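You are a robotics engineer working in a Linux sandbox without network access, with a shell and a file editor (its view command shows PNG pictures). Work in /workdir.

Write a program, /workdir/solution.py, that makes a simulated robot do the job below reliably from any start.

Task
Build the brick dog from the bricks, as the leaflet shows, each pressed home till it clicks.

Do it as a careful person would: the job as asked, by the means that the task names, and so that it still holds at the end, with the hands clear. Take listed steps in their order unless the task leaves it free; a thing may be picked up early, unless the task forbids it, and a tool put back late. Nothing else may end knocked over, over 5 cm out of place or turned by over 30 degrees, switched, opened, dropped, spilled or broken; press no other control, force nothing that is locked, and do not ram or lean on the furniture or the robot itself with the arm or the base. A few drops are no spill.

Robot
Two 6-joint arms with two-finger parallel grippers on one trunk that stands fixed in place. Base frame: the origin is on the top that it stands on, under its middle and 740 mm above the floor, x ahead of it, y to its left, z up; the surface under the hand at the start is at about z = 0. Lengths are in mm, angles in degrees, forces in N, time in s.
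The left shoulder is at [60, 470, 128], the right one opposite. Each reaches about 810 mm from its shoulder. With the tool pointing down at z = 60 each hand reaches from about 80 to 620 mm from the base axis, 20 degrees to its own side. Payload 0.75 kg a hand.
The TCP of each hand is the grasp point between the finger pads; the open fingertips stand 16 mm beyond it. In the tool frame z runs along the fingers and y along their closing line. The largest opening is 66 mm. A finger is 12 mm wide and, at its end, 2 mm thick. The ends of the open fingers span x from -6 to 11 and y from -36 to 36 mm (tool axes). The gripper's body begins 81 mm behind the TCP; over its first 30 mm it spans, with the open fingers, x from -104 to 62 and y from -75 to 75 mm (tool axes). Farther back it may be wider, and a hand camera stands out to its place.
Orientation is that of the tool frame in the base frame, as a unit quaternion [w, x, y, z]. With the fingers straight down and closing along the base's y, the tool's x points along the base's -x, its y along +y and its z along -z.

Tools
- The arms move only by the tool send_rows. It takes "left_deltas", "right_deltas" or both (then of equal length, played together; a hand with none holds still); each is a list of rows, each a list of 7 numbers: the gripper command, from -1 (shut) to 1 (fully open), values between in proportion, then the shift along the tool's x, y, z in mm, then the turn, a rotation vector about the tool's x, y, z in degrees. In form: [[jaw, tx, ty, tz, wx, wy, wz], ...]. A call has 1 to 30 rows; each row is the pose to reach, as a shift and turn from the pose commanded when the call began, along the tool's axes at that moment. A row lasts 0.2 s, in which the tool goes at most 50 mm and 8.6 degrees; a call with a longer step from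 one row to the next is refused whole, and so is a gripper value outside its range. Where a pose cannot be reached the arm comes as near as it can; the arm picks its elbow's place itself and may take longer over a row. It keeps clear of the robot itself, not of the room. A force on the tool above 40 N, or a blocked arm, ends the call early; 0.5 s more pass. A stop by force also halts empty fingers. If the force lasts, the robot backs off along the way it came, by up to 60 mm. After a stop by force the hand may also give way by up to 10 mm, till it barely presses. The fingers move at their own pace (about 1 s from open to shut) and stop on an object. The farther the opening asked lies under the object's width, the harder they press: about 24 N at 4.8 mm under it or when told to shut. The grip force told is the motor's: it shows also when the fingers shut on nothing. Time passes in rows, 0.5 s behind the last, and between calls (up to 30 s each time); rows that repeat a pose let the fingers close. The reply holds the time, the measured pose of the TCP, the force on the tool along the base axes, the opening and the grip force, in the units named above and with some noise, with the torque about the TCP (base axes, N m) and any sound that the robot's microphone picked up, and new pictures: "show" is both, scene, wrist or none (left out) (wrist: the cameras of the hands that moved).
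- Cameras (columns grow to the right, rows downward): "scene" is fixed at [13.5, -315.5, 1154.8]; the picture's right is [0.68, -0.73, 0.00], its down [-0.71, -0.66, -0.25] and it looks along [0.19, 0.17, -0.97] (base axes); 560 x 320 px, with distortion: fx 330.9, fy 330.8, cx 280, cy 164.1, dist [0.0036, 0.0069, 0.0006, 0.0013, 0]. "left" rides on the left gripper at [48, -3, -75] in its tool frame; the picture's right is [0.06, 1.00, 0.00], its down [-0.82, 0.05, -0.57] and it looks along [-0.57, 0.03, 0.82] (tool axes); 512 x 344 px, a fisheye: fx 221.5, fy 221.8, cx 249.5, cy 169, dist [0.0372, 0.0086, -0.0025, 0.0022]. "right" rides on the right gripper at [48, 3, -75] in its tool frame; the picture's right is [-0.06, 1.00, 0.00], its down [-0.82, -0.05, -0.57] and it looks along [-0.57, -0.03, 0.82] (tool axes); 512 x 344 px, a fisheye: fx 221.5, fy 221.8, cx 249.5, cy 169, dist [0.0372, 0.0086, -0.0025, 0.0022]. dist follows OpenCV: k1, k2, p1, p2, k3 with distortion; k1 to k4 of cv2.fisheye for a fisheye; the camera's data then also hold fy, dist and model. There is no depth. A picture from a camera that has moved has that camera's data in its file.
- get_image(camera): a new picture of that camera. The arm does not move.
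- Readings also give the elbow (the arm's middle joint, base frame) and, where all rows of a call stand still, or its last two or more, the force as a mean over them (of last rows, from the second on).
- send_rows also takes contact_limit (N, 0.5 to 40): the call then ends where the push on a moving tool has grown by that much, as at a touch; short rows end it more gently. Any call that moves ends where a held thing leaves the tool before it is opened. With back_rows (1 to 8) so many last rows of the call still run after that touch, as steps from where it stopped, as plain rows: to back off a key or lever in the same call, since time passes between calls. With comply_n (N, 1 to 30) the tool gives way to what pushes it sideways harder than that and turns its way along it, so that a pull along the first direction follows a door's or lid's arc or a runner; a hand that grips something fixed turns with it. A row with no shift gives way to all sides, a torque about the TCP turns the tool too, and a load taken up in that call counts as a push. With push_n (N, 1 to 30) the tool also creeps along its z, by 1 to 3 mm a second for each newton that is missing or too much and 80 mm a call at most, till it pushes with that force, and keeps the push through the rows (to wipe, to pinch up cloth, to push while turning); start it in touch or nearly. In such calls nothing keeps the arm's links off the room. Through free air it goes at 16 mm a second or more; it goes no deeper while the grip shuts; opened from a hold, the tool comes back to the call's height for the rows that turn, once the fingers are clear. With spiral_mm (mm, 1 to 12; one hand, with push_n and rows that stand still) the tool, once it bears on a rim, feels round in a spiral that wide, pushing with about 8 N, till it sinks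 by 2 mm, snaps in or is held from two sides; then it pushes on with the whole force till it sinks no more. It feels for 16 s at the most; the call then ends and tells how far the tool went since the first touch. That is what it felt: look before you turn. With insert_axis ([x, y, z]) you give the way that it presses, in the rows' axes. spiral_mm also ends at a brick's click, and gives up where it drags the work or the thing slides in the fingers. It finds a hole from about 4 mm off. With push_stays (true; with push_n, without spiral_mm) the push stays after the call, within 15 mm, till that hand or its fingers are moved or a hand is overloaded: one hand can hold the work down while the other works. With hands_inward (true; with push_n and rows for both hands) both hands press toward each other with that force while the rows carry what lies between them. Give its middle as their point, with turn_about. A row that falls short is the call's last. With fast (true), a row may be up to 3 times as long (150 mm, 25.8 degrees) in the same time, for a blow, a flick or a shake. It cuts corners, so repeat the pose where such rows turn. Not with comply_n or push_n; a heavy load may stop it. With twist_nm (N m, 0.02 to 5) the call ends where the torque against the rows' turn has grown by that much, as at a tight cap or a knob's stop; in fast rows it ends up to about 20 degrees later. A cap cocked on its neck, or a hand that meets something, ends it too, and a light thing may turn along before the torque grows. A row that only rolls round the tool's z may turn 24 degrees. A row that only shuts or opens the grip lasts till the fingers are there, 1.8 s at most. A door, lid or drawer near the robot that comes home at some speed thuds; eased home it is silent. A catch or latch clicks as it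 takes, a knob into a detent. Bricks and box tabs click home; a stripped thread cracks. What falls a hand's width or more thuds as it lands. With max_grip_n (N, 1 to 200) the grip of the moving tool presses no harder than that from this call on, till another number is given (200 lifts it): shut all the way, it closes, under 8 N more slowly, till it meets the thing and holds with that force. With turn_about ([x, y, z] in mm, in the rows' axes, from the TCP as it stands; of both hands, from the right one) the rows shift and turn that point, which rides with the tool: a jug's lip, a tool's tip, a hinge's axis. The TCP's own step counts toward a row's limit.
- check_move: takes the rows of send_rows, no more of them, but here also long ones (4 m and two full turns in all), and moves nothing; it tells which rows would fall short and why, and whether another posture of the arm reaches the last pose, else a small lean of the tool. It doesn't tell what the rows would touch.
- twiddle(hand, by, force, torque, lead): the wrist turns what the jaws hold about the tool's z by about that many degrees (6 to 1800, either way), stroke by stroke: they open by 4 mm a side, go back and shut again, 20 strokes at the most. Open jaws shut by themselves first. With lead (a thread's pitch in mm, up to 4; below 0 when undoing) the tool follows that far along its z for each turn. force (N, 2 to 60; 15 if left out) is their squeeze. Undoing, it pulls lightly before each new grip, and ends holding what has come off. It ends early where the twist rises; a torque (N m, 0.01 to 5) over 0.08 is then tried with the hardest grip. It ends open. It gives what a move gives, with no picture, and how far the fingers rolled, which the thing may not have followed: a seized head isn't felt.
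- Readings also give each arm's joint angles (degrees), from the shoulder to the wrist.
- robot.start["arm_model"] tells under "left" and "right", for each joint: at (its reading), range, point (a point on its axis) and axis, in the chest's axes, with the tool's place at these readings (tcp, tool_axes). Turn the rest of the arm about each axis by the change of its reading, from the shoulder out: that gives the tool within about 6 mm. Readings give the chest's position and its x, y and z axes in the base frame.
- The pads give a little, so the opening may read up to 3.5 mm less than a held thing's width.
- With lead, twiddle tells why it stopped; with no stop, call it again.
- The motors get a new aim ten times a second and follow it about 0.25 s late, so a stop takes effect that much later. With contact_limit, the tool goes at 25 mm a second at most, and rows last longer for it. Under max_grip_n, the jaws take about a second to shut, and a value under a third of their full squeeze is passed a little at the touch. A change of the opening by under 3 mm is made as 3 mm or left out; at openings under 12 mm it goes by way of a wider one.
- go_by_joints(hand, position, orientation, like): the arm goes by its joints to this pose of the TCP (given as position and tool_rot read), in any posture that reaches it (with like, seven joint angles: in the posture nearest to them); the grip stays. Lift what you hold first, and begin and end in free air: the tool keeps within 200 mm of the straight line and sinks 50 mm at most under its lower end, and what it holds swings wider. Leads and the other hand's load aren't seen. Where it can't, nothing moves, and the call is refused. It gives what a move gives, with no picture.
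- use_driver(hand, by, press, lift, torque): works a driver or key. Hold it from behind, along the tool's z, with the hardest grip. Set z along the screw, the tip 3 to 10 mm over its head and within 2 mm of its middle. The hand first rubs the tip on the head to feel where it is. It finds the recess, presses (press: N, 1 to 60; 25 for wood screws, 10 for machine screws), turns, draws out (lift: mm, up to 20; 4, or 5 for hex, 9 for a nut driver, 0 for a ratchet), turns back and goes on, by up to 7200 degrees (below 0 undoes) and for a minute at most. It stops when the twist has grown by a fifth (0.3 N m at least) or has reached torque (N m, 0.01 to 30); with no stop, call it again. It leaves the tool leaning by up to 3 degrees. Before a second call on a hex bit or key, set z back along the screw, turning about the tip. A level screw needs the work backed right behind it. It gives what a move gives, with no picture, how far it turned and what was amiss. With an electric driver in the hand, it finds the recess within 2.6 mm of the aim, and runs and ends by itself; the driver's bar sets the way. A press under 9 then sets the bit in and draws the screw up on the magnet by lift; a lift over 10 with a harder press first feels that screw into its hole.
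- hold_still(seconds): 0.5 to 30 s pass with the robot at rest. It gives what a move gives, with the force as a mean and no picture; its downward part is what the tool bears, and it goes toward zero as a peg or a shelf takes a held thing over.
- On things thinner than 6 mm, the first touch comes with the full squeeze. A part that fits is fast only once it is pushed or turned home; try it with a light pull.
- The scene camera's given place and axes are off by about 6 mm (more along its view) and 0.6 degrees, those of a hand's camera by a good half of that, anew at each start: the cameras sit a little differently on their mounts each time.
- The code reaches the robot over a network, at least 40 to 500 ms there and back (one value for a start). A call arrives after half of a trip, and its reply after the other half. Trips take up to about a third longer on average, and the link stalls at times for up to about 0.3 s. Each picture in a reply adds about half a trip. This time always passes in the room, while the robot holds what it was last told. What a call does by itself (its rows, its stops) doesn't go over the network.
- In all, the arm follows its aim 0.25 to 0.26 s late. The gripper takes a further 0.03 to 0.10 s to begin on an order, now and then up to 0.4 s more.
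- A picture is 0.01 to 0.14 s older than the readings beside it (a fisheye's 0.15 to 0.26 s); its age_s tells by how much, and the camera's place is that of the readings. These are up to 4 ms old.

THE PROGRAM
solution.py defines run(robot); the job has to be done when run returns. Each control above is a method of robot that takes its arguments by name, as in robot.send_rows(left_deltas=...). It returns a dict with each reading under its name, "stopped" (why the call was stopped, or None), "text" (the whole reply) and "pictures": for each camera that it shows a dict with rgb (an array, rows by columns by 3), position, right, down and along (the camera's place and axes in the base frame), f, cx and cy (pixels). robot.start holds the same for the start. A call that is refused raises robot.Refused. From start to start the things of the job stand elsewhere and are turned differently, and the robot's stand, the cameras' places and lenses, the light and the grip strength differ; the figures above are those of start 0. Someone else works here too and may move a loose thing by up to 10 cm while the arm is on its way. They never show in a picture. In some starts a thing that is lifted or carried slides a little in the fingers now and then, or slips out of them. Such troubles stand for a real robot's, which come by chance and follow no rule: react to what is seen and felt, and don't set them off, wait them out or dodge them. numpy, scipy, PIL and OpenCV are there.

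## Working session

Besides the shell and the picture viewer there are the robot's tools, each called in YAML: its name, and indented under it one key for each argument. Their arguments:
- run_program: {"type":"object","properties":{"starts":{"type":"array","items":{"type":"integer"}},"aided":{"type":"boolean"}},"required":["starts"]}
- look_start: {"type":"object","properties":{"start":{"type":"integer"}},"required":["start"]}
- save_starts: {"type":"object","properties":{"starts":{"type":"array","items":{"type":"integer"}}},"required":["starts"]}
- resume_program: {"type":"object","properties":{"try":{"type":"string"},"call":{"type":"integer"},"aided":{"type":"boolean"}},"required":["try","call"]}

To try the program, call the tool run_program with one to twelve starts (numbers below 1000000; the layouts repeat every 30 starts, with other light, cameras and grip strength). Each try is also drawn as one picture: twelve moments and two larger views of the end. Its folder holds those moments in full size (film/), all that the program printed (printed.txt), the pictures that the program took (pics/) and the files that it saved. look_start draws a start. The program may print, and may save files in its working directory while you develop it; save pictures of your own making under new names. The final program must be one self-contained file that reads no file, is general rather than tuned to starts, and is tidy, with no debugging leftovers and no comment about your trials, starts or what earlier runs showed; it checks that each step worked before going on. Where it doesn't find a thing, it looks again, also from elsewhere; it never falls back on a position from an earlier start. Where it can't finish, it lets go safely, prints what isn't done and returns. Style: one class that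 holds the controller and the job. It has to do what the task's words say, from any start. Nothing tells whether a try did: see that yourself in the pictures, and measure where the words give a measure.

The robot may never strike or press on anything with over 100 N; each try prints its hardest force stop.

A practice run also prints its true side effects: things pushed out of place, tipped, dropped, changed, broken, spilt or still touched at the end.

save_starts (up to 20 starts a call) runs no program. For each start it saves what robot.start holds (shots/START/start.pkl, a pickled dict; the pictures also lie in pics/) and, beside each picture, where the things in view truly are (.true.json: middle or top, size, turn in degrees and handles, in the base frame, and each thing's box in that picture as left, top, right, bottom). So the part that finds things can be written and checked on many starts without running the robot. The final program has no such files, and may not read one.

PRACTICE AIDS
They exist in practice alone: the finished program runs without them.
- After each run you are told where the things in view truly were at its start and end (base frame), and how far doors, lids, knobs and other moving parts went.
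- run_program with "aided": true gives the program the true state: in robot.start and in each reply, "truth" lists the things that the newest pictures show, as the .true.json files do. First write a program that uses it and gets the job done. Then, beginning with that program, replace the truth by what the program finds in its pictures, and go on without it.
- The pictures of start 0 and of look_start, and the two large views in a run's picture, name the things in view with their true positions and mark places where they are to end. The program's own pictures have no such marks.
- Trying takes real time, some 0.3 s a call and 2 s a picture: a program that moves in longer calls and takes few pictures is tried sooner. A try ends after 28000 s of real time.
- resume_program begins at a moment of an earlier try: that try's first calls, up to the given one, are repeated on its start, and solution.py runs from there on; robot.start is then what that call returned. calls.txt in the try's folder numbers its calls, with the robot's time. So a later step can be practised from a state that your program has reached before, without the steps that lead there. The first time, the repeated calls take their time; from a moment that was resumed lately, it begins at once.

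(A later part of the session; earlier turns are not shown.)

```bash
cd /workdir; cat src/j1.py; cat src/dev_tail.py
```

```text
    def look_at(self, centre, heights, twist=0, arms=None):
        """Takes a hand over a point of the table and scans from there. Returns the arm."""
        solids = self.obstacles()
        arms = arms or sorted(self.arms, key=lambda arm: np.linalg.norm(centre - arm.chain.shoulder))
        for arm, height, offset in product(arms, heights, (0, 45, -45, 90, -90, 135, -135, 180)):
            bearing = np.degrees(np.arctan2(*(centre - arm.chain.shoulder)[1::-1]))
            try:
                q = self.reach(arm, down(*centre[:2], height, bearing + offset + twist) @ pose((-10, 0, 0)), pivot=centre)
                if clearance(solids, self.tool(arm, q), self.load_points(arm)) > 12:
                    self.travel(arm, q)
                    self.scan(arm)
                    return arm
            except Setback:
                self.withdraw(arm)

    def find(self, kind, count=1):
        """Loose bricks of a kind. Looks closer, and then everywhere again, as long as there are too few."""
        def promise(thing):
            distance = np.linalg.norm(self.state[thing.slots[:2]] - self.state[self.dog.slots[:2]])
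            return -thing.misfits.get(kind, 3.5) - 2.5 * thing.looks - distance / 300 - 3 * thing.known * thing.detail ** 2
        for least in (-6, -9, -11):
            for _ in range(15):
                found = [thing for thing in self.loose if thing.known and thing.kind == kind]
                if len(found) >= count:
                    return found
                doubtful = max((thing for thing in self.loose if KINDS[kind][0] in thing.colours
                                and not (thing.known and thing.kind == kind)), key=promise, default=None)
                if doubtful is None or promise(doubtful) < least:
                    break
                doubtful.looks += 1
                self.look_at(self.place_of(doubtful)[:3, 3], (105, 140, 180, 230), 100 * (doubtful.looks - 1))
            if least > -11:
                self.survey()
        raise Setback('the %s is not to be found' % kind)

    def find_dog(self, arms=None):
        self.dog_seen = False
        for twist in (0, 120, 240) if self.dog else ():
            if not self.dog_seen:
                self.look_at(self.place_of(self.dog)[:3, 3], (230, 260), twist, arms)
        if not self.dog_seen:
            self.survey()
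        if not self.dog_seen:
            raise Setback('the plate is not to be found')

    # Planning

    def strain(self, arm, tool, width, solids):
        """How awkward it is to come down to a pose of the hand; infinite if it can't be done."""
        high = self.joints_for(arm, raised(tool, 27))
        q = None if high is None else self.joints_for(arm, tool, high)
        room = -1 if q is None else clearance(solids, raised(tool, 2), hand_points(width + 8))
        if room < 0.5:
            return np.inf
        stretch = np.linalg.norm(apply(tool, np.array([0, 0, -WRIST])) - arm.chain.shoulder)
        return max(0, 4.5 - room) + (max(0, stretch - 560) / 22) ** 2 + (max(0, 230 - stretch) / 40) ** 2 + (abs(q[5]) / 165) ** 4

    def best_site(self, arm, step, held, width, solids):
        """The step's site, turned by the piece's symmetry to suit the hand's pose in the piece's frame."""
        sites = [step.site @ flat(0, 0, 0, yaw) for yaw in range(0, 360, symmetry(step.kind))]
        options = [(self.strain(arm, self.place_of(self.dog) @ site @ held, width, solids), site) for site in sites]
        return min(options, key=lambda option: option[0])

    def best_pick(self, thing, place, solids, step=None, limit=np.inf):
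        """The easiest grasp of a brick; with a step, one that also sets it there."""
        best = None
        for way in grasps(thing.kind):
            for arm in self.arms:
                if way.cost >= limit or (step and not way.level) or (arm.hand, id(way)) in thing.banned:
                    continue
                cost = way.cost + self.strain(arm, place @ way.tool, way.width, solids)
                if step and cost < limit:
                    cost += self.best_site(arm, step, way.held, way.width, solids)[0]
                if cost < limit:
                    best, limit = Record(thing=thing, arm=arm, way=way, cost=cost), cost
        return best

    def easiest(self, step, solids):
        """What the step costs with the best of all grasps."""
        best = np.inf
        for way, arm in product(grasps(step.kind), self.arms):
            if way.level and way.cost < best:
                best = min(best, way.cost + self.best_site(arm, step, way.held, way.width, solids)[0])
        return best

    def plan_pick(self, things, step=None):
        for goal, limit in ((step, self.easiest(step, self.obstacles()) + DETOUR), (None, np.inf)) if step else ((None, np.inf),):
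            plans = [self.best_pick(thing, self.place_of(thing), self.obstacles(thing), goal, limit) for thing in things]
            if any(plans):
                return min(filter(None, plans), key=lambda plan: plan.cost)
        raise Setback('there is no way to grasp the %s' % things[0].kind)

    def free_place(self, arm, step):
        """A place on the table where this arm can put its brick and one arm can take it on to its step."""
        thing, now = arm.held, self.obstacles()
        then = self.obstacles(later=self.steps[len(self.dog.parts) - 1:step.number])
        limit, here, best = self.easiest(step, then) + DETOUR, self.tool(arm)[:3, 3], None
        points = apply(np.eye(4), box_surface([*np.c_[-shape(thing.kind).half, shape(thing.kind).half], (5, 5)], 8))
        spots = np.array([(x, y, 5.0) for x in range(90, 440, 20) for y in range(-480, 200, 20)])
        room = np.minimum(distances([s for s in then if s.top > 0], spots), 70)
        site = apply(self.place_of(self.dog), step.site[:3, 3])
        builder = min(self.arms, key=lambda other: np.linalg.norm(site - other.chain.shoulder))
        far = np.max([np.linalg.norm((spots - other.chain.shoulder)[:, :2], axis=1) for other in (arm, builder)], 0)
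        worth = room - np.maximum(far - 480, 0) * 0.4 - np.linalg.norm(spots - here, axis=1) * 0.03 - 1000 * (room < 30)
        for rank, k in enumerate(np.argsort(-worth)[:60]):
            for yaw in range(0, 360, 30):
                place = flat(*spots[k, :2], 0, yaw)
                if distances([s for s in now if s.top > 0], apply(place, points)).min() < 14:
                    continue
                cost = self.strain(arm, place @ inverse(arm.grip), thing.width, now)
                bound = (best.cost if best else limit + 6) - cost
                plan = bound > 0 and self.best_pick(thing, place, then, step, min(bound, limit))
                if plan:
                    best = Record(place=place, cost=cost + plan.cost)
            if best and best.cost < limit - DETOUR + 1.5 + 0.5 * rank:
                break
        if best is None:
            raise Setback('there is no free place on the table')
        return best.place

    # Fine moves

    def shake_in(self, arm, target, show=False):
        """Comes to rest at a pose. The joints stick, so they are shaken less and less, and their lead is learnt."""
        goal = self.joints_for(arm, target, arm.q)
        if goal is None:
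            raise Setback('a pose is out of reach')
        path = joint_path(arm.chain, arm.command, goal + arm.lead, 6)
        if not self.play(arm, path + [goal + arm.lead + (-1) ** k * (1 - k / 10) * DITHER for k in range(11)], show):
            raise Setback('a move was stopped')
        arm.lead += 0.6 * (goal - arm.q)
        return pose_gap(target, self.tool(arm))

    def settle(self, arm, target, tolerance, tries=4):
        for _ in range(tries):
            gap = self.shake_in(arm, target)
            if (np.abs(gap[:3]) < tolerance).all():
                return True
        return False

    def set_jaw(self, arm, width):
        arm.jaw = float(np.clip(2 * width / OPENING - 1, -1, 1))
        self.play(arm, [arm.command] * 2)

    def roomy_opening(self, tool, width, solids):
        rooms = {extra: clearance(solids, raised(tool, 3), hand_points(width + extra)) for extra in (8, 11, 14, 17)}
        return width + max(rooms, key=lambda extra: min(rooms[extra], extra / 2))

    def lift(self, arm, height, show=False):
        self.follow(arm, [self.reach(arm, raised(self.tool(arm), h), arm.q) for h in (min(height, 25), height)], 9, show)

    def withdraw(self, arm):
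        """Gets the hand up into free air after something went wrong."""
        if arm.held and arm.width < arm.held.width - 7:
            arm.held = None
        if clearance(self.obstacles(), self.tool(arm), self.load_points(arm)) < 15 or not arm.exact:
            if not arm.held:
                self.set_jaw(arm, max(arm.width, (arm.jaw + 1) * OPENING / 2))
            self.lift(arm, 40)
        if not arm.held:
            arm.jaw = 1.0

    # Handling

    def pick(self, things, step=None):
        """Goes to the best of the bricks and takes it. Returns the arm, or None if the close look changed the plan."""
        plan = self.plan_pick(things, step)
        arm, thing, way, kind = plan.arm, plan.thing, plan.way, plan.thing.kind
        def above(height):
            return raised(self.place_of(thing) @ way.tool, height)
        for height in (80, 50):
            before = self.place_of(thing)
            self.travel(arm, self.reach(arm, above(height), pivot=before[:3, 3]))
            view, _ = self.scan(arm)
            if not any(thing is other for other in self.loose) or thing.kind != kind:
                return None
            if not thing.fresh and not self.sight(arm, view, thing, 2.0):
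                thing.known, thing.votes = False, {}
                return None
            if np.abs(to_twist(inverse(before) @ self.place_of(thing))).max() > 12:
                return None
        solids = self.obstacles(thing)
        if self.strain(arm, above(0), way.width, solids) == np.inf:
            return None
        opening = self.roomy_opening(above(0), way.width, solids)
        arm.jaw = 2 * opening / OPENING - 1
        thin = shape(kind).height == PLATE
        self.follow(arm, [self.reach(arm, above(27), arm.q)], 12)
        self.shake_in(arm, above(14 if thin else 23), show=True)
        before = self.place_of(thing)
        if not self.sight(arm, self.look(arm), thing) or np.abs(to_twist(inverse(before) @ self.place_of(thing))).max() > 4:
            raise Setback('the %s is not under the fingers' % kind)
        if not self.settle(arm, above(0), (2, 2, 0.8 if thin else 1.5)) and abs(pose_gap(above(0), self.tool(arm))[2]) > 3:
            thing.banned.append((arm.hand, id(way)))
            raise Setback('the fingers do not get down beside the %s' % kind)
        arm.grip = inverse(self.tool(arm)) @ self.place_of(thing)
        nominal = inverse(way.held)
        arm.grip = pose(nominal[:3, 3] + (arm.grip[:3, 3] - inverse(way.tool)[:3, 3]) * [1, 0, 1], nominal[:3, :3])
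        self.set_jaw(arm, 0)
        if abs(arm.width - way.width + 1) > 4:
            self.set_jaw(arm, opening)
            raise Setback('the fingers missed the %s' % kind)
        arm.held, thing.width, thing.match = thing, way.width, 0.6
        self.loose = [other for other in self.loose if other is not thing]
        self.lift(arm, 30, show=True)
        self.check_grip(arm, self.look(arm))
        return arm

    def release(self, arm, solids):
        self.set_jaw(arm, self.roomy_opening(self.tool(arm), arm.held.width, solids))
        arm.held = None
        self.lift(arm, 40)
        arm.jaw = 1.0

    def put_down(self, arm, step):
        thing, place = arm.held, self.free_place(arm, step)
        self.travel(arm, self.reach(arm, raised(place @ inverse(arm.grip), 45)))
        self.check_grip(arm, self.scan(arm)[0])
        solids = self.obstacles()
        if self.strain(arm, place @ inverse(arm.grip), thing.width, solids) == np.inf:
            raise Setback('the place on the table is not free')
        self.follow(arm, [self.reach(arm, raised(place @ inverse(arm.grip), 12), arm.q)], 12)
        self.settle(arm, place @ inverse(arm.grip), (5, 5, 1.5), 3)
        self.set_place(thing, self.tool(arm) @ arm.grip, 2.0)
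        self.release(arm, solids)
        thing.banned = []
        self.loose.append(thing)

    def take_stock(self, arm, site, looseness=1.0):
        """Sees the dog and the held brick in one picture. Returns how the brick lies from its site."""
        view = self.look(arm)
        self.check_grip(arm, view)
        if not self.spot_dog(arm, view, looseness):
            self.dog_seen = False
            raise Setback('the plate is not where it was')
        return lying_of(Record(kind=arm.held.kind, site=site), inverse(self.dog.seen @ site) @ self.tool(arm) @ arm.grip)

    def press(self, arm, above, most):
        """Pushes straight down on a brick that stands so far above its seat, harder step by step, then eases off.
        Ends at the click, at a force, where the brick only sits on top of the studs, or where the fingers slide."""
        start, clicks = self.tool(arm), self.clicks
        for _ in range(20):
            depth = start[2, 3] - self.tool(arm)[2, 3]
            goal = self.joints_for(arm, raised(start, -depth), arm.q)
            if self.clicks > clicks or goal is None or depth > above + 2 or arm.push > (most if above - depth < 3.4 else 16):
                break
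            torque = -forward(arm.chain, arm.q)[1][2] * 180 / np.pi * PRESS_STEP
            if not self.play(arm, [arm.command + torque / STIFFNESS + 0.5 * (goal - arm.q)]):
                break
        self.play(arm, joint_path(arm.chain, arm.command, arm.q + resting_lead(arm.chain, arm.q), 8) or [arm.command])

    def touch_down(self, arm, target, beside):
        """Lands on a pose: all joints but the shoulder are shaken to their last angles just above it, coming from
        beside it, until they are right; then the shoulder alone lowers the hand."""
        goal, start = (self.joints_for(arm, T, arm.q) for T in (target, beside))
        if goal is None or start is None:
            raise Setback('the site is out of reach')
        J = forward(arm.chain, goal)[1]
        rise = np.eye(6)[1] / J[2, 1]
        lead = resting_lead(arm.chain, goal, -1)
        for count in range(8):
            path = [goal + 4 * rise + lead + (1 - k / 10) * ((-1) ** k * DITHER + start - goal) for k in range(11)]
            if not self.play(arm, joint_path(arm.chain, arm.command, path[0], 4)[:-1] + path):
                raise Setback('a move was stopped')
            height = J[2] @ (arm.q - goal)
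            miss = arm.q - goal - height * rise
            if np.linalg.norm(J[:2] @ miss) < 0.45 + 0.04 * count:
                break
            lead -= miss * [1, 0, 1, 1, 1, 1] / (count + 1.5)
        self.play(arm, list(np.linspace(arm.command, arm.command - height * rise + [0, 0.35, 0, 0, 0, 0], 6)[1:]), show=True)

    def attach(self, arm, step, site):
        """Sets the held brick on its studs and presses it. Returns whether it is on."""
        def over(height, shift):
            return self.dog.seen @ pose((*shift, height)) @ site @ inverse(arm.grip)
        for height in (55, 30):
            self.dog.seen = before = self.place_of(self.dog)
            self.travel(arm, self.reach(arm, over(height, 3 * step.away)))
            self.take_stock(arm, site, 0.1)
            if np.abs(to_twist(inverse(before) @ self.place_of(self.dog))).max() > 12:
                return False
        if self.strain(arm, over(0, (0, 0)), arm.held.width, self.obstacles()) == np.inf:
            return False
        if step.away.any():
            self.shake_in(arm, over(29, 4 * step.away))
        self.follow(arm, [self.reach(arm, over(15, 4 * step.away), arm.q)], 5, show=True)
        clicks, bias = self.clicks, np.zeros(2)
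        for attempt in range(10):
            self.take_stock(arm, site)
            aim = 0.7 * COMPASS[7 * attempt % 24] * (attempt > 3) - 0.6 * step.away - bias
            self.touch_down(arm, over(STUD_HEIGHT, aim), over(STUD_HEIGHT, aim + 3 * step.away))
            lying = self.take_stock(arm, site)
            if lying.above < STUD_HEIGHT + 1:
                bias = np.clip(bias + 0.3 * lying.shift, -1, 1)
            if self.clicks == clicks and lying.aside < 1.3:
                self.press(arm, lying.above, 29)
                lying = lying if self.clicks > clicks else self.take_stock(arm, site)
            if self.clicks > clicks or (lying.above < 3.4 and lying.aside < 0.8):
                solids, step.clicked = self.obstacles(), self.clicks > clicks
                self.dog.parts.append((shape(step.kind), step.site))
                self.release(arm, solids)
                return True
            self.follow(arm, [self.reach(arm, over(15, 3 * step.away), arm.q)], 5, show=True)
        raise Setback('the %s does not find its studs' % step.kind)

    def standing(self, arm, step):
        """How the piece of a step lies on the dog, or None if it isn't there."""
        view = self.look(arm)
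        if not self.spot_dog(arm, view, 1.0):
            self.dog_seen = False
            raise Setback('the plate is not where it was')
        T = inverse(view.camera) @ self.dog.seen @ step.site
        fits = [fit_edges(view, T @ pose((0, 0, z)), [(shape(step.kind), np.eye(4))], self.covers(arm, T), (2, 2, 3, 2, 2, 2)) for z in (0, 3)]
        fit = max(fits, key=lambda fit: fit.match)
        return lying_of(step, inverse(T) @ fit.T) if fit.match > 0.35 else None

    def press_from_above(self, step):
        """A brick that slid in the fingers before it clicked is pushed home with the fingertips on its studs."""
        studs, solids = shape(step.kind).studs, self.obstacles()
        tools = [down(*studs.mean(0) + [0, 0, STUD_HEIGHT], yaw) @ pose(rotation=turn(y=pitch)) @ pose(-TIP)
                 for pitch in (0, 8, -8, 16, -16) for yaw in (0, 180)]
        def cost(option):
            arm, tool = option
            return self.strain(arm, raised(self.place_of(self.dog) @ step.site @ tool, 3), 6, solids) + 15 * abs(tool[0, 2])
        arm, tool = min(product(self.arms, tools), key=cost)
        self.travel(arm, self.reach(arm, raised(self.place_of(self.dog) @ step.site @ tool, 30)))
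        lying = self.standing(arm, step)
        if lying is None or lying.aside > 1.5:
            self.dog.parts.pop()
            raise Setback('the %s has come off again' % step.kind)
        arm.jaw = 2 * 14 / OPENING - 1
        target, clicks = self.dog.seen @ step.site @ tool, self.clicks
        self.follow(arm, [self.reach(arm, raised(target, 15), arm.q)], 5)
        self.touch_down(arm, raised(target, lying.above), raised(target, lying.above))
        self.press(arm, min(lying.above, 3.3), 38)
        step.clicked = self.clicks > clicks or lying.above < 0.6
        self.lift(arm, 30)
        arm.jaw = 1.0

    # The job

    def make_room(self, step):
        """Moves aside a brick that would be too hard to grasp once the dog beside it has grown. Returns whether it did."""
        for thing in self.loose:
            uses = [later for later in self.steps[step.number + 1:] if thing.known and later.kind == thing.kind]
            place = self.place_of(thing)
            if not uses or thing.looks > 5 or np.linalg.norm((place - self.place_of(self.dog))[:2, 3]) > 200:
                continue
            now, then = (self.best_pick(thing, place, self.obstacles(thing, self.steps[step.number:end]))
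                         for end in (step.number, min(step.number + 1, uses[-1].number)))
            if now and (then is None or then.cost > now.cost + 3):
                thing.looks += 2
                arm = self.pick([thing])
                if arm:
                    self.put_down(arm, uses[-1])
                return True
        return False

    def advance(self, step):
        """Does the next thing that the step needs."""
        arm = next((arm for arm in self.arms if arm.held), None)
        if not self.dog_seen:
            self.find_dog(arm and [arm])
        if len(self.dog.parts) > step.number + 1:
            return self.press_from_above(step)
        if arm is None and not self.make_room(step):
            arm = self.pick(self.find(step.kind), step)
        if arm is None:
            return
        solids = self.obstacles()
        cost, site = self.best_site(arm, step, inverse(arm.grip), arm.held.width, solids)
        if arm.held.kind == step.kind and cost < self.easiest(step, solids) + DETOUR + 1:
            self.attach(arm, step, site)
        else:
            self.put_down(arm, next(later for later in self.steps[step.number:] if later.kind == arm.held.kind))

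    def choose_direction(self):
        """The plate is the same either way round: the dog faces the way that is easier to build."""
        totals = []
        for _ in range(2):
            self.state[self.dog.slots[2]] += 180
            totals.append(sum(min(20, self.easiest(step, self.obstacles(later=self.steps[:step.number]))) for step in self.steps))
        self.state[self.dog.slots[2]] += 180 * (totals[0] < totals[1])

    def build(self):
        self.find_dog()
        self.choose_direction()
        for step in self.steps:
            for _ in range(20):
                try:
                    if not step.clicked:
                        self.advance(step)
                except Setback as trouble:
                    self.report(trouble)
                    for arm in self.arms:
                        self.withdraw(arm)
            if not step.clicked:
                raise Setback('the %s is not on' % step.kind)
        for arm in self.arms:
            self.park(arm)

    def report(self, trouble):
        print('Trying again:', trouble)

import pickle, time, traceback
np.set_printoptions(suppress=True, precision=2, linewidth=160)
def brief(r):
    return [l[:230] for l in r['text'].split('\n') if not l.startswith(('left_','right_','chest','t:','truth','right joints','left joints'))]
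OUT=open('dev.txt','w')
class Dev(BrickDog):
    def __init__(self, robot):
        self.log=[]; self.t=0; self.calls=0; self.truth={}; self.forces=[]
        super().__init__(robot)
    def say(self,*a): print('[%d %.0f]'%(self.calls,self.t),*a,file=OUT,flush=True)
    def read(self, reply):
        super().read(reply); self.t=reply['t']; self.reply=reply; self.calls+=1
        b=brief(reply)
        if self.calls>1 and (b and b!=['heard: click'] or reply['stopped']): self.say('  reply',reply['stopped'],b)
    def look(self, arm):
        if arm.hand not in self.pictures:
            self.pictures[arm.hand]=self.robot.get_image(camera=arm.hand)['pictures'][arm.hand]; self.calls+=1
        p=dict(self.pictures[arm.hand]); v=super().look(arm)
        p['rgb']=cv2.imencode('.png',p['rgb'])[1]
        self.log.append(dict(picture=p,camera=v.camera.copy(),hand=arm.hand,q=arm.q.copy(),tool=self.tool(arm),mount=arm.mount,width=arm.width,t=self.t,call=self.calls,fits=[],
                             held=arm.held and arm.held.kind,grip=getattr(arm,'grip',None),who=[f.name for f in traceback.extract_stack()[-4:-1]],
                             dog=self.dog and (self.place_of(self.dog),len(self.dog.parts)),truth=self.reply.get('truth')))
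        return v
    def measure(self, arm, view, thing, T, slack=None):
        f=super().measure(arm, view, thing, T, slack)
        self.log[-1]['fits'].append((thing.kind,f.match,f.count,f.T,f.uv.astype(np.float32))); return f
    def update(self, arm, view, thing, fit):
        before=self.state[thing.slots].copy(); ok=super().update(arm, view, thing, fit)
        self.log[-1]['camera']=view.camera.copy()
        if not ok: self.say('  rejected',thing.kind,round(fit.match,2),fit.count,to_twist(inverse(self.place_of(thing))@view.camera@fit.T))
        elif thing is self.dog and np.abs(before-self.state[thing.slots]).max()>5: self.say('  dog moved',before,self.state[thing.slots])
        return ok
    def report(self,trouble): self.say('SETBACK',trouble)
    def check_grip(self,arm,view):
        g=arm.grip; f=super().check_grip(arm,view); d=to_twist(arm.grip@inverse(g)); d[:3]=arm.grip[:3,3]-g[:3,3]
        self.log[-1]['fits'].append(('held',f.match,f.count,f.T,f.uv.astype(np.float32)))
        if np.abs(d).max()>1.2 or f.match<.45: self.say('  grip %.2f %d'%(f.match,f.count),d)
        return f
    def take_stock(self,arm,site,looseness=1.0):
        l=super().take_stock(arm,site,looseness)
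        if l.above<9: self.say('  lying aside %.2f above %.2f'%(l.aside,l.above),to_twist(l.gap),'F',arm.push,'n',getattr(self,'tries',0),'m %.2f %.2f'%(self.log[-1]['fits'][0][1],self.log[-1]['fits'][-1][1]))
        return l
    def press(self,arm,above,most):
        self.forces=[]; z=self.tool(arm)[2,3]; c=self.clicks; super().press(arm,above,most); r=self.clicks>c; self.say('  press',r,' '.join('%.0f/%.1f'%(f,z-h) for f,h in self.forces)); return r
    def play(self,arm,path,show=False):
        r=super().play(arm,path,show); self.forces.append((arm.push,float(self.tool(arm)[2,3]))); return r
    def touch_down(self,arm,target,beside):
        c=self.calls; super().touch_down(arm,target,beside); self.tries=self.calls-c-1
    def plan_pick(self,things,step=None):
        p=super().plan_pick(things,step); T=p.way.tool
        self.say('plan',p.thing.kind,self.state[p.thing.slots],p.arm.hand,'cost %.1f/%.1f'%(p.cost,p.way.cost),'yaw %d'%heading(T),'z',T[:3,2]); return p
    def put_down(self,arm,step): self.say('put down'); super().put_down(arm,step); self.say('  at',self.state[self.loose[-1].slots])
    def attach(self,arm,step,site):
        r=super().attach(arm,step,site)
        if r: self.say('DONE',step.number,step.kind,step.clicked,arm.hand)
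        return r
    def look_at(self,centre,heights,twist=0,arms=None): self.say('look at',centre[:2],heights[0]); return super().look_at(centre,heights,twist,arms)
    def survey(self):
        super().survey(); self.say('SURVEYED',sorted(t.kind for t in self.loose if t.known),'unknown',sum(not t.known for t in self.loose),'leaflets',[(inverse(l.back)[:2,3]-[90,0]).round().tolist()+[round(l.half[1])] for l in self.leaflets])
    def standing(self,arm,step):
        l=super().standing(arm,step); self.say('TOP PRESS standing',l and to_twist(l.gap)); return l
    def is_gone(self,view,hidden,thing):
        g=super().is_gone(view,hidden,thing)
        if g and thing.known: self.say('  gone',thing.kind,self.state[thing.slots],thing.noticed)
        return g
    def settle(self,arm,target,tolerance,tries=4):
        c=self.calls; r=super().settle(arm,target,tolerance,tries)
        if self.calls-c>2 or not r: self.say('  settle',r,self.calls-c,pose_gap(target,self.tool(arm)))
        return r
    def inventory(self):
        return [(t.kind if t.known else t.colours,self.state[t.slots].round(1).tolist(),round(t.detail,2),{k:round(v,2) for k,v in t.votes.items()}) for t in self.loose]
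    def save(self):
        pickle.dump(dict(log=self.log,loose=self.inventory(),dog=self.dog and self.state[self.dog.slots],errors=[self.state[a.slots] for a in self.arms]),open('log.pkl','wb'))

def run(robot):
    J=Dev(robot); t0=time.process_time()
    try: J.build()
    except Exception: J.say(traceback.format_exc())
    finally: J.save()
    print('parts',J.dog and len(J.dog.parts)-1,'clicks',J.clicks,'t',J.t,'cpu %.0f'%(time.process_time()-t0))
```

```bash
cd /workdir; cat dv.py lv.py; ls runs/022 runs/022/*; python dv.py 022 'DONE|SETBACK|lying|press|reply|rejected|moved|grip' 75 | cut -c1-220 | tail -160
```

```text
import sys,glob,re
run=sys.argv[1]; pat=sys.argv[2] if len(sys.argv)>2 else r'SETBACK|Trace|Error|TOP|reply|look at|put down|gone|moved|rejected|File'
for d in sorted(glob.glob(f'/workdir/runs/{run}*')):
    L=open(d+'/dev.txt').read().split('\n'); n=sum('lying' in l for l in L); done=sum('DONE' in l for l in L)
    print('==',d.split('/')[-1],open(d+'/printed.txt').read().strip()[-60:],'lyings',n)
    out=[l[:200] for l in L if re.search(pat,l)]; mx=int(sys.argv[3]) if len(sys.argv)>3 else 25
    print('\n'.join(out[:mx])); 
    if len(out)>mx: print('... %d more; last:'%(len(out)-mx),out[-1])
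from dev import *
import sys,glob
exec(open('src/v0.py').read())
def getlog(run): return pickle.load(open(glob.glob(f'runs/{run}')[0]+'/log.pkl','rb'))
def pic(l):
    p=dict(l['picture']); p['rgb']=cv2.imdecode(p['rgb'],1); return p
def frames(run,idx=None,out='tmp/a.png',box=None,S=1,cols=3,dots=True):
    L=getlog(run)['log']; ims=[];lab=[]
    for i in (idx if idx is not None else range(len(L))):
        l=L[i]; v=Record(rgb=pic(l)['rgb'])
        ims.append(overlay(v,[f[-1][::1 if S>1 else 3] for f in l['fits']] if dots else [],S,box)); lab.append('%d c%d %s'%(i%len(L),l['call'],l['who'][-1][:6]))
    montage(ims,out,cols,labels=lab)
if __name__=='__main__': frames(sys.argv[1],**eval('dict(%s)'%' '.join(sys.argv[2:])))
[120 271]   lying aside 0.76 above 4.36 [ 0.7  -0.24  4.36 -0.03 -0.03 -0.13] F 1.6 n 8 m 0.69 0.68
[127 277]   press True 8/1.7 9/1.9 13/3.6 19/4.8 23/4.8 31/5.0 -1/4.7
[129 281] DONE 2 red round True right
[145 324]   lying aside 0.75 above 4.39 [-0.64  0.31  4.39  0.56 -0.05 -0.21] F 4.1 n 5 m 0.67 0.68
[151 330]   press True 7/1.0 11/1.4 14/2.0 12/3.3 18/4.7 -0/4.5
[153 333] DONE 3 orange 2x2 True right
[154 340]   dog moved [ 296.07 -212.94  448.78] [ 294.7  -205.19   88.51]
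[168 377]   lying aside 0.24 above 4.02 [ 0.13 -0.14  4.02  0.49 -0.32  0.2 ] F 1.0 n 3 m 0.62 0.64
[174 383]   press True 4/0.5 10/1.2 15/1.5 17/3.9 20/4.4 -2/4.1
[176 386] DONE 4 orange 2x2 True right
[191 426]   lying aside 0.19 above 3.67 [ 0.18 -0.04  3.67  0.15  0.01  0.03] F 0.9 n 4 m 0.67 0.67
[198 433]   press True 9/0.3 14/0.4 18/0.6 23/0.8 21/3.4 26/3.8 -2/3.5
[200 436] DONE 5 white 2x8 True right
[207 454]   grip 0.70 297 [-1.81 -0.14 -0.17  0.09 -0.59 -0.04]
[216 478]   lying aside 0.90 above 5.25 [ 0.85 -0.26  5.25 -0.26 -0.11 -0.06] F 2.9 n 5 m 0.72 0.65
[221 483]   press True 6/2.0 13/2.4 17/2.5 16/5.7 -1/5.8
[223 486] DONE 6 orange 2x3 True right
[238 527]   lying aside 0.70 above 4.51 [ 0.52  0.43  4.51 -0.14 -0.05 -0.1 ] F 1.5 n 2 m 0.65 0.68
[245 534]   press True 3/1.1 11/1.4 12/1.8 14/4.5 19/4.6 22/5.2 1/4.9
[247 537] DONE 7 black 2x3 True right
[248 542]   dog moved [ 294.3  -212.92   88.23] [ 286.65 -213.32   85.33]
[263 582]   lying aside 0.86 above 4.56 [ 0.5  -0.66  4.56 -0.08 -0.42  0.15] F 1.8 n 4 m 0.70 0.63
[270 588]   press True 4/1.5 10/1.9 13/2.5 13/4.6 18/4.9 25/5.3 -0/5.0
[272 592] DONE 8 orange 2x2 True right
[284 624]   lying aside 1.32 above 3.62 [ 1.3  -0.16  3.62  0.07 -0.    0.05] F 3.7 n 1 m 0.70 0.62
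[290 641]   lying aside 0.59 above 5.49 [ 0.22 -0.54  5.49 -0.29 -0.2  -0.03] F 2.4 n 4 m 0.68 0.61
[296 646]   press True 6/2.5 10/2.9 16/3.0 16/4.2 21/6.0 -2/5.8
[298 650] DONE 9 blue plate True right
[305 668]   grip 0.78 147 [-0.71 -0.08 -1.11 -0.1  -1.43  0.25]
[307 674]   grip 0.73 171 [ 0.77 -0.04  2.18  0.18  1.07  0.09]
[313 690]   lying aside 0.34 above 5.04 [ 0.24  0.24  4.98 -0.11  0.41 -0.01] F 1.4 n 3 m 0.70 0.61
[319 696]   press True 5/2.0 8/2.4 14/2.9 14/4.6 17/5.6 0/5.5
[321 699] DONE 10 orange slope True right
[334 732]   lying aside 1.87 above 4.34 [ 1.66 -0.84  4.34 -0.38  0.15  0.02] F 2.1 n 2 m 0.71 0.59
[340 749]   lying aside 1.07 above 5.27 [ 1.02 -0.32  5.27 -0.3  -0.18  0.02] F 1.0 n 4 m 0.68 0.58
[346 755]   press True 6/1.6 9/2.0 17/2.7 15/5.1 20/5.5 -1/5.3
[348 758] DONE 11 white 2x4 True right
[383 856]   lying aside 1.19 above 3.77 [-0.21  1.17  3.77  0.14 -0.11 -0.12] F 1.1 n 8 m 0.76 0.62
[387 860]   press False 8/0.0 16/0.1 18/0.2 5/0.0
[388 860]   lying aside 1.21 above 3.68 [-0.23  1.18  3.68  0.18 -0.17 -0.17] F 4.9 n 8 m 0.76 0.62
[395 879]   lying aside 0.62 above 5.89 [-0.51  0.33  5.89  0.36  0.12  0.08] F 0.4 n 5 m 0.74 0.62
[400 884]   press True 2/1.9 4/3.5 8/5.0 13/6.5 1/6.4
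[402 888] DONE 12 white 1x2 True right
[433 974]   lying aside 0.43 above 3.63 [ 0.18 -0.34  3.63 -0.25 -0.01 -0.11] F 1.4 n 4 m 0.63 0.60
[437 977]   press True 5/0.7 10/2.7 13/4.0 1/3.9
[439 981] DONE 13 orange 2x4 True right
[443 994]   reply None ["right hand out of reach, approached as far as the arm can: row 4 (row 4: the arm would meet the robot's body; short by 6.0 mm and 1.0 degrees)"]
[443 994] SETBACK a move was stopped
[451 1009]   reply None ["right hand out of reach, approached as far as the arm can: row 1 (row 1: the arm would meet the robot's body; short by 3.0 mm and 0.0 degrees)"]
[451 1009] SETBACK a move was stopped
[459 1024]   reply None ["right hand out of reach, approached as far as the arm can: row 2 (row 2: the arm would meet the robot's body; short by 6.0 mm and 0.0 degrees)"]
[459 1024] SETBACK a move was stopped
[467 1038]   reply None ["right hand out of reach, approached as far as the arm can: row 2 (row 2: the arm would meet the robot's body; short by 7.0 mm and 0.0 degrees)"]
[467 1038] SETBACK a move was stopped
[475 1052]   reply None ["right hand out of reach, approached as far as the arm can: row 4 (row 4: the arm would meet the robot's body; short by 7.0 mm and 1.0 degrees)"]
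[475 1052] SETBACK a move was stopped
[483 1067]   reply None ["right hand out of reach, approached as far as the arm can: row 1 (row 1: the arm would meet the robot's body; short by 3.0 mm and 0.0 degrees)"]
[483 1067] SETBACK a move was stopped
[491 1080]   reply None ["right hand out of reach, approached as far as the arm can: row 4 (row 4: the arm would meet the robot's body; short by 6.0 mm and 1.0 degrees)"]
[491 1080] SETBACK a move was stopped
[499 1095]   reply None ["right hand out of reach, approached as far as the arm can: row 2 (row 2: the arm would meet the robot's body; short by 7.0 mm and 0.0 degrees)"]
[499 1095] SETBACK a move was stopped
[507 1109]   reply None ["right hand out of reach, approached as far as the arm can: row 4 (row 4: the arm would meet the robot's body; short by 7.0 mm and 1.0 degrees)"]
... 23 more; last: [590 1255] SETBACK a move was stopped
== 022_start1 parts 5 clicks 5 t 2318.8 cpu 339 lyings 13
[34 102]   grip 0.55 370 [ 0.1   0.02  1.79 -0.16  0.22 -0.11]
[38 111]   lying aside 0.67 above 4.34 [ 0.6   0.19  4.34  0.42 -0.35  0.14] F 3.4 n 1 m 0.54 0.56
[44 118]   press True 8/0.9 12/1.3 19/1.4 24/1.6 27/4.4 0/4.2
[46 122] DONE 0 white 2x4 True left
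[60 164]   lying aside 1.03 above 4.71 [-0.28 -0.83  4.71 -0.15  0.11 -0.35] F 2.7 n 2 m 0.60 0.64
[64 168]   press False 8/0.3 14/0.5 20/0.5 0/0.3
[65 168]   lying aside 0.63 above 3.98 [ 0.02 -0.57  3.98  0.06  0.13 -0.15] F 0.5 n 2 m 0.60 0.64
[72 190]   lying aside 0.73 above 4.16 [-0.34  0.63  4.16 -0.05  0.2  -0.01] F -0.2 n 5 m 0.60 0.66
[77 195]   press False 5/0.1 13/0.2 16/0.2 22/0.4 -1/0.2
[78 195]   lying aside 0.75 above 3.76 [-0.39  0.6   3.76 -0.31  0.16  0.07] F -0.7 n 5 m 0.60 0.65
[82 206]   lying aside 1.40 above 4.97 [-0.59 -1.16  4.97 -0.45  0.28  0.22] F 2.6 n 2 m 0.59 0.65
[89 228]   lying aside 0.86 above 5.33 [-0.68 -0.45  5.33 -0.16  0.38  0.13] F 1.1 n 5 m 0.59 0.65
[96 235]   press True 5/2.2 9/2.5 17/2.7 23/3.2 24/3.4 28/6.0 2/5.7
[98 239] DONE 1 white 2x4 True right
[112 276]   lying aside 0.34 above 3.63 [ 0.29 -0.07  3.63 -0.1   0.06  0.25] F 3.0 n 3 m 0.69 0.55
[119 284]   press False 8/0.5 14/0.9 15/3.6 20/3.7 25/3.8 31/3.8 2/3.4
[120 284]   lying aside 0.33 above -0.11 [ 0.26  0.14 -0.11 -0.09  0.05 -0.16] F 1.6 n 3 m 0.67 0.55
[122 288] DONE 2 red round False right
[129 302]   press True 9/0.4 2/0.3
[143 343]   lying aside 0.55 above 5.19 [-0.54  0.06  5.19  0.03 -0.23 -0.05] F 2.0 n 1 m 0.54 0.57
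[148 349]   press True 6/2.0 12/2.9 18/5.0 22/5.4 0/5.3
[150 352] DONE 3 orange 2x2 True left
[164 396]   lying aside 0.35 above 2.78 [ 0.22  0.23  2.78  0.15 -0.25 -0.14] F 0.5 n 2 m 0.58 0.62
[168 400]   press True 8/0.1 10/2.7 15/3.1 1/2.9
[170 404] DONE 4 orange 2x2 True right
[185 449]   lying aside 0.29 above 4.43 [-0.15 -0.1   4.43  0.31  0.   -0.14] F 4.4 n 2 m 0.54 0.46
[189 453]   press False 10/0.3 12/0.7 20/1.0 1/0.9
[190 453]   lying aside 0.23 above 3.51 [-0.19 -0.03  3.51  0.08  0.02 -0.08] F 0.6 n 2 m 0.55 0.48
[191 456] SETBACK the plate is not where it was
[219 557] SETBACK the plate is not to be found
[246 661] SETBACK the plate is not to be found
[273 762] SETBACK the plate is not to be found
[300 864] SETBACK the plate is not to be found
[327 965] SETBACK the plate is not to be found
[354 1066] SETBACK the plate is not to be found
[377 1153]   reply stopped in row 7 (left hand): the held thing left the tool; the commanded pose is now the measured one ['stopped in row 7 (left hand): the held thing left the tool; the commanded po
[377 1153] SETBACK a move was stopped
[406 1254] SETBACK the plate is not to be found
[432 1349] SETBACK the plate is not to be found
[458 1444] SETBACK the plate is not to be found
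[484 1541] SETBACK the plate is not to be found
[510 1636] SETBACK the plate is not to be found
[536 1732] SETBACK the plate is not to be found
[562 1828] SETBACK the plate is not to be found
[588 1926] SETBACK the plate is not to be found
[614 2023] SETBACK the plate is not to be found
[640 2119] SETBACK the plate is not to be found
[666 2216] SETBACK the plate is not to be found
[677 2260]   dog moved [316.48  -7.63 627.76] [197.51 106.6   -7.44]
== 022_start2 parts 5 clicks 5 t 2298.8 cpu 327 lyings 9
[39 111]   lying aside 0.38 above 4.95 [ 0.26 -0.25  4.95  0.06 -0.03  0.05] F 3.0 n 2 m 0.55 0.52
[47 118]   press True 6/1.1 11/1.4 15/1.6 19/1.7 25/1.9 25/2.6 28/4.7 -2/4.7
[49 122] DONE 0 white 2x4 True left
[51 130]   dog moved [247.85 122.88 635.8 ] [248.21 137.44 -84.21]
[52 132]   dog moved [247.97 132.6  -84.27] [250.36 125.37 -85.36]
[70 184]   lying aside 0.58 above 2.66 [-0.54  0.04  2.66  0.02  0.29 -0.2 ] F 2.7 n 8 m 0.60 0.69
[76 190]   press True 3/0.7 10/0.8 19/1.0 17/1.2 26/4.1 5/4.0
[78 193] DONE 1 white 2x4 True right
[92 230]   lying aside 0.39 above 4.65 [-0.11  0.35  4.65 -0.03 -0.71 -0.1 ] F 3.4 n 1 m 0.68 0.63
[96 234]   press True 7/1.9 13/2.2 20/5.1 4/5.1
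[98 237] DONE 2 red round True right
[108 266]   grip 0.56 225 [ 0.06 -0.11  0.5   0.18  1.29 -0.03]
[114 282]   lying aside 0.59 above 3.93 [-0.4  -0.4   3.93 -0.14  0.02  0.15] F 1.5 n 3 m 0.54 0.56
[120 287]   press True 5/0.7 10/1.2 12/2.1 13/3.9 20/4.1 -2/4.1
[122 291] DONE 3 orange 2x2 True left
[137 334]   lying aside 0.62 above 2.29 [ 0.59 -0.04  2.29  0.2  -0.5  -0.17] F 8.3 n 3 m 0.61 0.65
[141 339]   press True 3/0.0 13/1.0 17/2.7 0/2.7
[143 342] DONE 4 orange 2x2 True right
[161 395]   lying aside 1.04 above 4.98 [ 0.64  0.74  4.98 -0.18  0.12 -0.07] F 3.3 n 5 m 0.54 0.51
[165 399]   press False 10/0.1 15/0.2 18/0.2 -1/0.1
[166 399]   lying aside 1.06 above 4.84 [0.65 0.75 4.84 0.1  0.11 0.08] F -1.2 n 5 m 0.54 0.51
[170 410]   lying aside 1.07 above 5.21 [-0.96  0.33  5.21 -0.17 -0.09  0.12] F 2.0 n 2 m 0.55 0.51
[175 414]   press False 6/0.1 13/0.9 16/0.9 20/1.1 -2/1.1
[176 414]   lying aside 0.04 above 3.41 [ 0.04 -0.01  3.41 -0.18 -0.03  0.  ] F -1.8 n 2 m 0.55 0.53
[177 416]   rejected base 0.51 627 [-3.35 -0.84  7.17 -0.07  0.85  0.06]
[177 416] SETBACK the plate is not where it was
[205 516] SETBACK the plate is not to be found
[232 614] SETBACK the plate is not to be found
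[259 713] SETBACK the plate is not to be found
[286 812] SETBACK the plate is not to be found
[313 912] SETBACK the plate is not to be found
[340 1010] SETBACK the plate is not to be found
[367 1109] SETBACK the plate is not to be found
[394 1209] SETBACK the plate is not to be found
[421 1308] SETBACK the plate is not to be found
[448 1408] SETBACK the plate is not to be found
[475 1507] SETBACK the plate is not to be found
[502 1606] SETBACK the plate is not to be found
[529 1706] SETBACK the plate is not to be found
[556 1806] SETBACK the plate is not to be found
[583 1906] SETBACK the plate is not to be found
[610 2004] SETBACK the plate is not to be found
[637 2101] SETBACK the plate is not to be found
[664 2200] SETBACK the plate is not to be found
[691 2299] SETBACK the plate is not to be foundls: cannot access 'runs/022': No such file or directory
ls: cannot access 'runs/022/*': No such file or directory
```

```bash
cd /workdir; ls -la --time-style=full-iso runs/022_start0 runs/022_start1 runs/022_start2 | cut -c24-; ls -la --time-style=full-iso solution.py; for i in 0 1 2; do ls runs/022_start$i/pics | grep -c png; done; head -5 runs/022_start0/calls.txt | cut -c1-200; grep -h SURVEYED runs/022*/dev.txt | head -3 | cut -c1-600
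```

```text
nt     4096 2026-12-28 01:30:23.832633222 +0000 .
nt     4096 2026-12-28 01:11:23.936585143 +0000 ..
nt    13061 1970-01-01 00:00:00.000000000 +0000 calls.txt
nt    13294 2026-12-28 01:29:59.032632176 +0000 dev.txt
nt     4096 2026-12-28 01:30:23.784633220 +0000 film
nt  1550081 1970-01-01 00:00:00.000000000 +0000 film.png
nt 50101155 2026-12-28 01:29:59.056632177 +0000 log.pkl
nt    20480 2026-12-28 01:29:57.251737367 +0000 pics
nt       36 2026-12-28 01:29:59.060632177 +0000 printed.txt
nt    82433 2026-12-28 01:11:23.944716068 +0000 solution.py



nt      4096 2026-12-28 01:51:02.136685452 +0000 .
nt      4096 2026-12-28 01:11:23.936585143 +0000 ..
nt     15470 1970-01-01 00:00:00.000000000 +0000 calls.txt
nt     21917 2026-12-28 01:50:17.876683585 +0000 dev.txt
nt      4096 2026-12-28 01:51:02.048685448 +0000 film
nt   1583128 1970-01-01 00:00:00.000000000 +0000 film.png
nt 149185929 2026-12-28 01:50:17.948683588 +0000 log.pkl
nt     36864 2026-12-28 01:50:17.177397095 +0000 pics
nt        34 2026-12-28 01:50:17.952683588 +0000 printed.txt
nt     82433 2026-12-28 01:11:23.857266316 +0000 solution.py



nt      4096 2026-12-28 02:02:43.588715038 +0000 .
nt      4096 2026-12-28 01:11:23.936585143 +0000 ..
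nt     15395 1970-01-01 00:00:00.000000000 +0000 calls.txt
nt     18708 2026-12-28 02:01:37.564712253 +0000 dev.txt
nt      4096 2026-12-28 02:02:43.376715029 +0000 film
nt   1679956 1970-01-01 00:00:00.000000000 +0000 film.png
nt 136490780 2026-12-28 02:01:37.664712257 +0000 log.pkl
nt     36864 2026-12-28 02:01:36.581495172 +0000 pics
nt        34 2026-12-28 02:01:37.672712257 +0000 printed.txt
nt     82433 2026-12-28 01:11:23.676821976 +0000 solution.py
-rw-r--r-- 1 agent agent 82433 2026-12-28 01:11:14.090586260 +0000 solution.py
215
519
513
1 4.6 s send_rows
2 5.4 s go_by_joints
3 7.3 s send_rows
4 8.1 s go_by_joints
5 8.2 s get_image
[26 70] SURVEYED ['black 2x3', 'black round', 'black slope', 'black slope', 'blue plate', 'orange 2x2', 'orange 2x2', 'orange 2x2', 'orange 2x2', 'orange 2x3', 'orange 2x4', 'orange slope', 'red round', 'white 1x2', 'white 1x2', 'white 1x2', 'white 2x4', 'white 2x4', 'white 2x4', 'white 2x8'] unknown 20 leaflets [[484.0, -119.0, 136], [485.0, -158.0, 225], [486.0, -117.0, 184], [485.0, -129.0, 195], [485.0, -249.0, 122], [484.0, -254.0, 117], [484.0, -149.0, 224], [484.0, -282.0, 90], [830.0, -633.0, 166], [691.0, -572.0, 183], [1074.0, -562.0, 321], [835.0, -615.0, 149], [691.0, -539.0, 150],
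[26 74] SURVEYED ['black round', 'black round', 'black slope', 'black slope', 'blue plate', 'orange 2x2', 'orange 2x2', 'orange 2x2', 'orange 2x2', 'orange 2x3', 'orange 2x3', 'orange slope', 'red round', 'white 1x2', 'white 1x2', 'white 2x4', 'white 2x4', 'white 2x4', 'white 2x8'] unknown 21 leaflets [[529.0, -121.0, 150], [529.0, -48.0, 222], [530.0, -94.0, 176], [529.0, -88.0, 182], [527.0, -189.0, 74], [917.0, -600.0, 138], [749.0, -476.0, 188], [527.0, -195.0, 67], [915.0, -538.0, 97], [745.0, -410.0, 133], [528.0, -43.0, 221], [743.0, -444.0, 165], [524.0, -219.0, 43], [742.0, -503.0, 18
[219 557] SURVEYED ['black 2x3', 'black round', 'black slope', 'black slope', 'blue plate', 'orange 2x2', 'orange 2x2', 'orange 2x3', 'orange 2x4', 'orange slope', 'white 1x2', 'white 2x4'] unknown 30 leaflets [[528.0, -116.0, 156], [529.0, -49.0, 222], [529.0, -93.0, 177], [526.0, -88.0, 180], [526.0, -188.0, 75], [750.0, -472.0, 187], [528.0, -195.0, 69], [746.0, -415.0, 127], [528.0, -44.0, 220], [910.0, -553.0, 143], [745.0, -448.0, 164], [526.0, -220.0, 43], [742.0, -499.0, 186], [526.0, -48.0, 213], [527.0, -138.0, 142], [532.0, 101.0, 69], [907.0, 389.0, 192], [745.0, 377.0, 162], [536.
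```

```bash
cd /workdir; cat dev.py; cat tools.py | head -60; grep -n "SURVEYED" runs/022_start0/dev.txt runs/022_start1/dev.txt runs/022_start2/dev.txt | awk -F: '!s[$1]++' | cut -c1-700
```

```text
import sys; sys.path.insert(0,'/workdir/src')
from tools import montage, load
import pickle, json, time, cv2, numpy as np
np.set_printoptions(suppress=True,precision=2,linewidth=160)
def overlay(view,uvs,S=3,box=None,cols=((0,255,255),(255,0,255),(255,255,0),(0,0,255))):
    im=(255*(view.rgb[...,::-1]/255.)**0.75).astype(np.uint8)
    x0,y0,x1,y1=box or (0,0,im.shape[1],im.shape[0])
    x0=max(0,int(x0));y0=max(0,int(y0))
    im=cv2.resize(im[y0:int(y1),x0:int(x1)],None,fx=S,fy=S,interpolation=cv2.INTER_CUBIC)
    for uv,c in zip(uvs,cols*20):
        for u,v in uv: cv2.circle(im,(int(round(((u-x0+.5)*S-.5)*4)),int(round(((v-y0+.5)*S-.5)*4))),3,c,-1,cv2.LINE_AA,2)
    return im
PAL=np.array([(60,100,120),(0,200,0),(255,255,255),(0,140,255),(0,0,255),(255,80,0),(0,0,0)],np.float32)
def colim(v): return (np.stack(v.colour,-1)@PAL).astype(np.uint8)
from scipy.spatial.transform import Rotation
def qR(q): return Rotation.from_quat([*q[1:],q[0]]).as_matrix()
NAMES={'green base plate':'base','white two-by-four brick':'white 2x4','red round brick':'red round','orange two-by-two brick':'orange 2x2','white two-by-eight brick':'white 2x8','black two-by-three brick':'black 2x3','orange two-by-three brick':'orange 2x3','orange two-by-two sloped brick':'orange slope','blue two-by-three building plate':'blue plate','white one-by-two brick':'white 1x2','orange two-by-four brick':'orange 2x4','black round plate':'black round','black two-by-two sloped brick':'black slope'}
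def truth(i):
    T={}
    for c in ['scene','left','right']:
        for t in json.load(open(f'/workdir/shots/{i%30}/pics/000_{c}.true.json'))['things']: T[(t['name'],tuple(t['centre']))]=t
    return [(NAMES[t['name']],t['centre'],t['yaw']) for t in T.values()]
import cv2, numpy as np
def montage(paths, out, cols=3, scale=1.0, labels=None):
    ims=[cv2.imread(p) if isinstance(p,str) else p for p in paths]
    ims=[cv2.resize(i,None,fx=scale,fy=scale,interpolation=cv2.INTER_CUBIC) for i in ims]
    h=max(i.shape[0] for i in ims); w=max(i.shape[1] for i in ims)
    rows=(len(ims)+cols-1)//cols
    M=np.zeros((rows*h,cols*w,3),np.uint8)
    for k,i in enumerate(ims):
        M[k//cols*h:k//cols*h+i.shape[0],k%cols*w:k%cols*w+i.shape[1]]=i
        if labels: cv2.putText(M,str(labels[k]),(k%cols*w+4,k//cols*h+16),0,0.55,(0,255,255),2)
    cv2.imwrite(out,M)
import pickle, json
def load(i): return pickle.load(open(f'/workdir/shots/{i}/start.pkl','rb'))
def camK(p): return np.array([[p['f'],0,p['cx']],[0,p.get('fy',p['f']),p['cy']],[0,0,1.]])
def camR(p): return np.array([p['right'],p['down'],p['along']],float).T
def rays(p,uv):
    uv=np.array(uv,float).reshape(-1,1,2)
    if p['model']=='fisheye': n=cv2.fisheye.undistortPoints(uv,camK(p),np.array(p['dist'],float))
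    else: n=cv2.undistortPoints(uv,camK(p),np.array(p['dist'],float))
    n=n.reshape(-1,2); d=np.c_[n,np.ones(len(n))]@camR(p).T
    return d/np.linalg.norm(d,axis=1)[:,None]
def onz(p,uv,z=0):
    d=rays(p,uv); o=np.array(p['position'],float); return o+d*((z-o[2])/d[:,2])[:,None]
runs/022_start0/dev.txt:1:[26 70] SURVEYED ['black 2x3', 'black round', 'black slope', 'black slope', 'blue plate', 'orange 2x2', 'orange 2x2', 'orange 2x2', 'orange 2x2', 'orange 2x3', 'orange 2x4', 'orange slope', 'red round', 'white 1x2', 'white 1x2', 'white 1x2', 'white 2x4', 'white 2x4', 'white 2x4', 'white 2x8'] unknown 20 leaflets [[484.0, -119.0, 136], [485.0, -158.0, 225], [486.0, -117.0, 184], [485.0, -129.0, 195], [485.0, -249.0, 122], [484.0, -254.0, 117], [484.0, -149.0, 224], [484.0, -282.0, 90], [830.0, -633.0, 166], [691.0, -572.0, 183], [1074.0, -562.0, 321], [835.0, -615.0, 149], [691.0, -539.0, 150], [484.0, -146.0, 222], [693.0, -655.0, 141], [489.0, 12.0, 50], [497.0, 68
runs/022_start1/dev.txt:1:[26 74] SURVEYED ['black round', 'black round', 'black slope', 'black slope', 'blue plate', 'orange 2x2', 'orange 2x2', 'orange 2x2', 'orange 2x2', 'orange 2x3', 'orange 2x3', 'orange slope', 'red round', 'white 1x2', 'white 1x2', 'white 2x4', 'white 2x4', 'white 2x4', 'white 2x8'] unknown 21 leaflets [[529.0, -121.0, 150], [529.0, -48.0, 222], [530.0, -94.0, 176], [529.0, -88.0, 182], [527.0, -189.0, 74], [917.0, -600.0, 138], [749.0, -476.0, 188], [527.0, -195.0, 67], [915.0, -538.0, 97], [745.0, -410.0, 133], [528.0, -43.0, 221], [743.0, -444.0, 165], [524.0, -219.0, 43], [742.0, -503.0, 186], [527.0, -49.0, 209], [531.0, 72.0, 97], [528.0, -54.0, 224], [530.0, 4
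runs/022_start2/dev.txt:1:[26 72] SURVEYED ['black 2x3', 'black round', 'black slope', 'black slope', 'blue plate', 'orange 2x2', 'orange 2x2', 'orange 2x2', 'orange 2x2', 'orange 2x3', 'orange 2x4', 'orange slope', 'red round', 'white 1x2', 'white 1x2', 'white 1x2', 'white 2x4', 'white 2x4', 'white 2x4', 'white 2x8'] unknown 16 leaflets [[535.0, -116.0, 154], [536.0, -77.0, 226], [536.0, -109.0, 193], [536.0, -107.0, 193], [918.0, -588.0, 117], [752.0, -476.0, 159], [539.0, -209.0, 83], [922.0, -524.0, 88], [752.0, -425.0, 100], [538.0, -69.0, 225], [914.0, -569.0, 110], [750.0, -452.0, 144], [537.0, -235.0, 59], [748.0, -509.0, 191], [535.0, -64.0, 225], [944.0, 598.0, 106], [763.0, 343.0,
```

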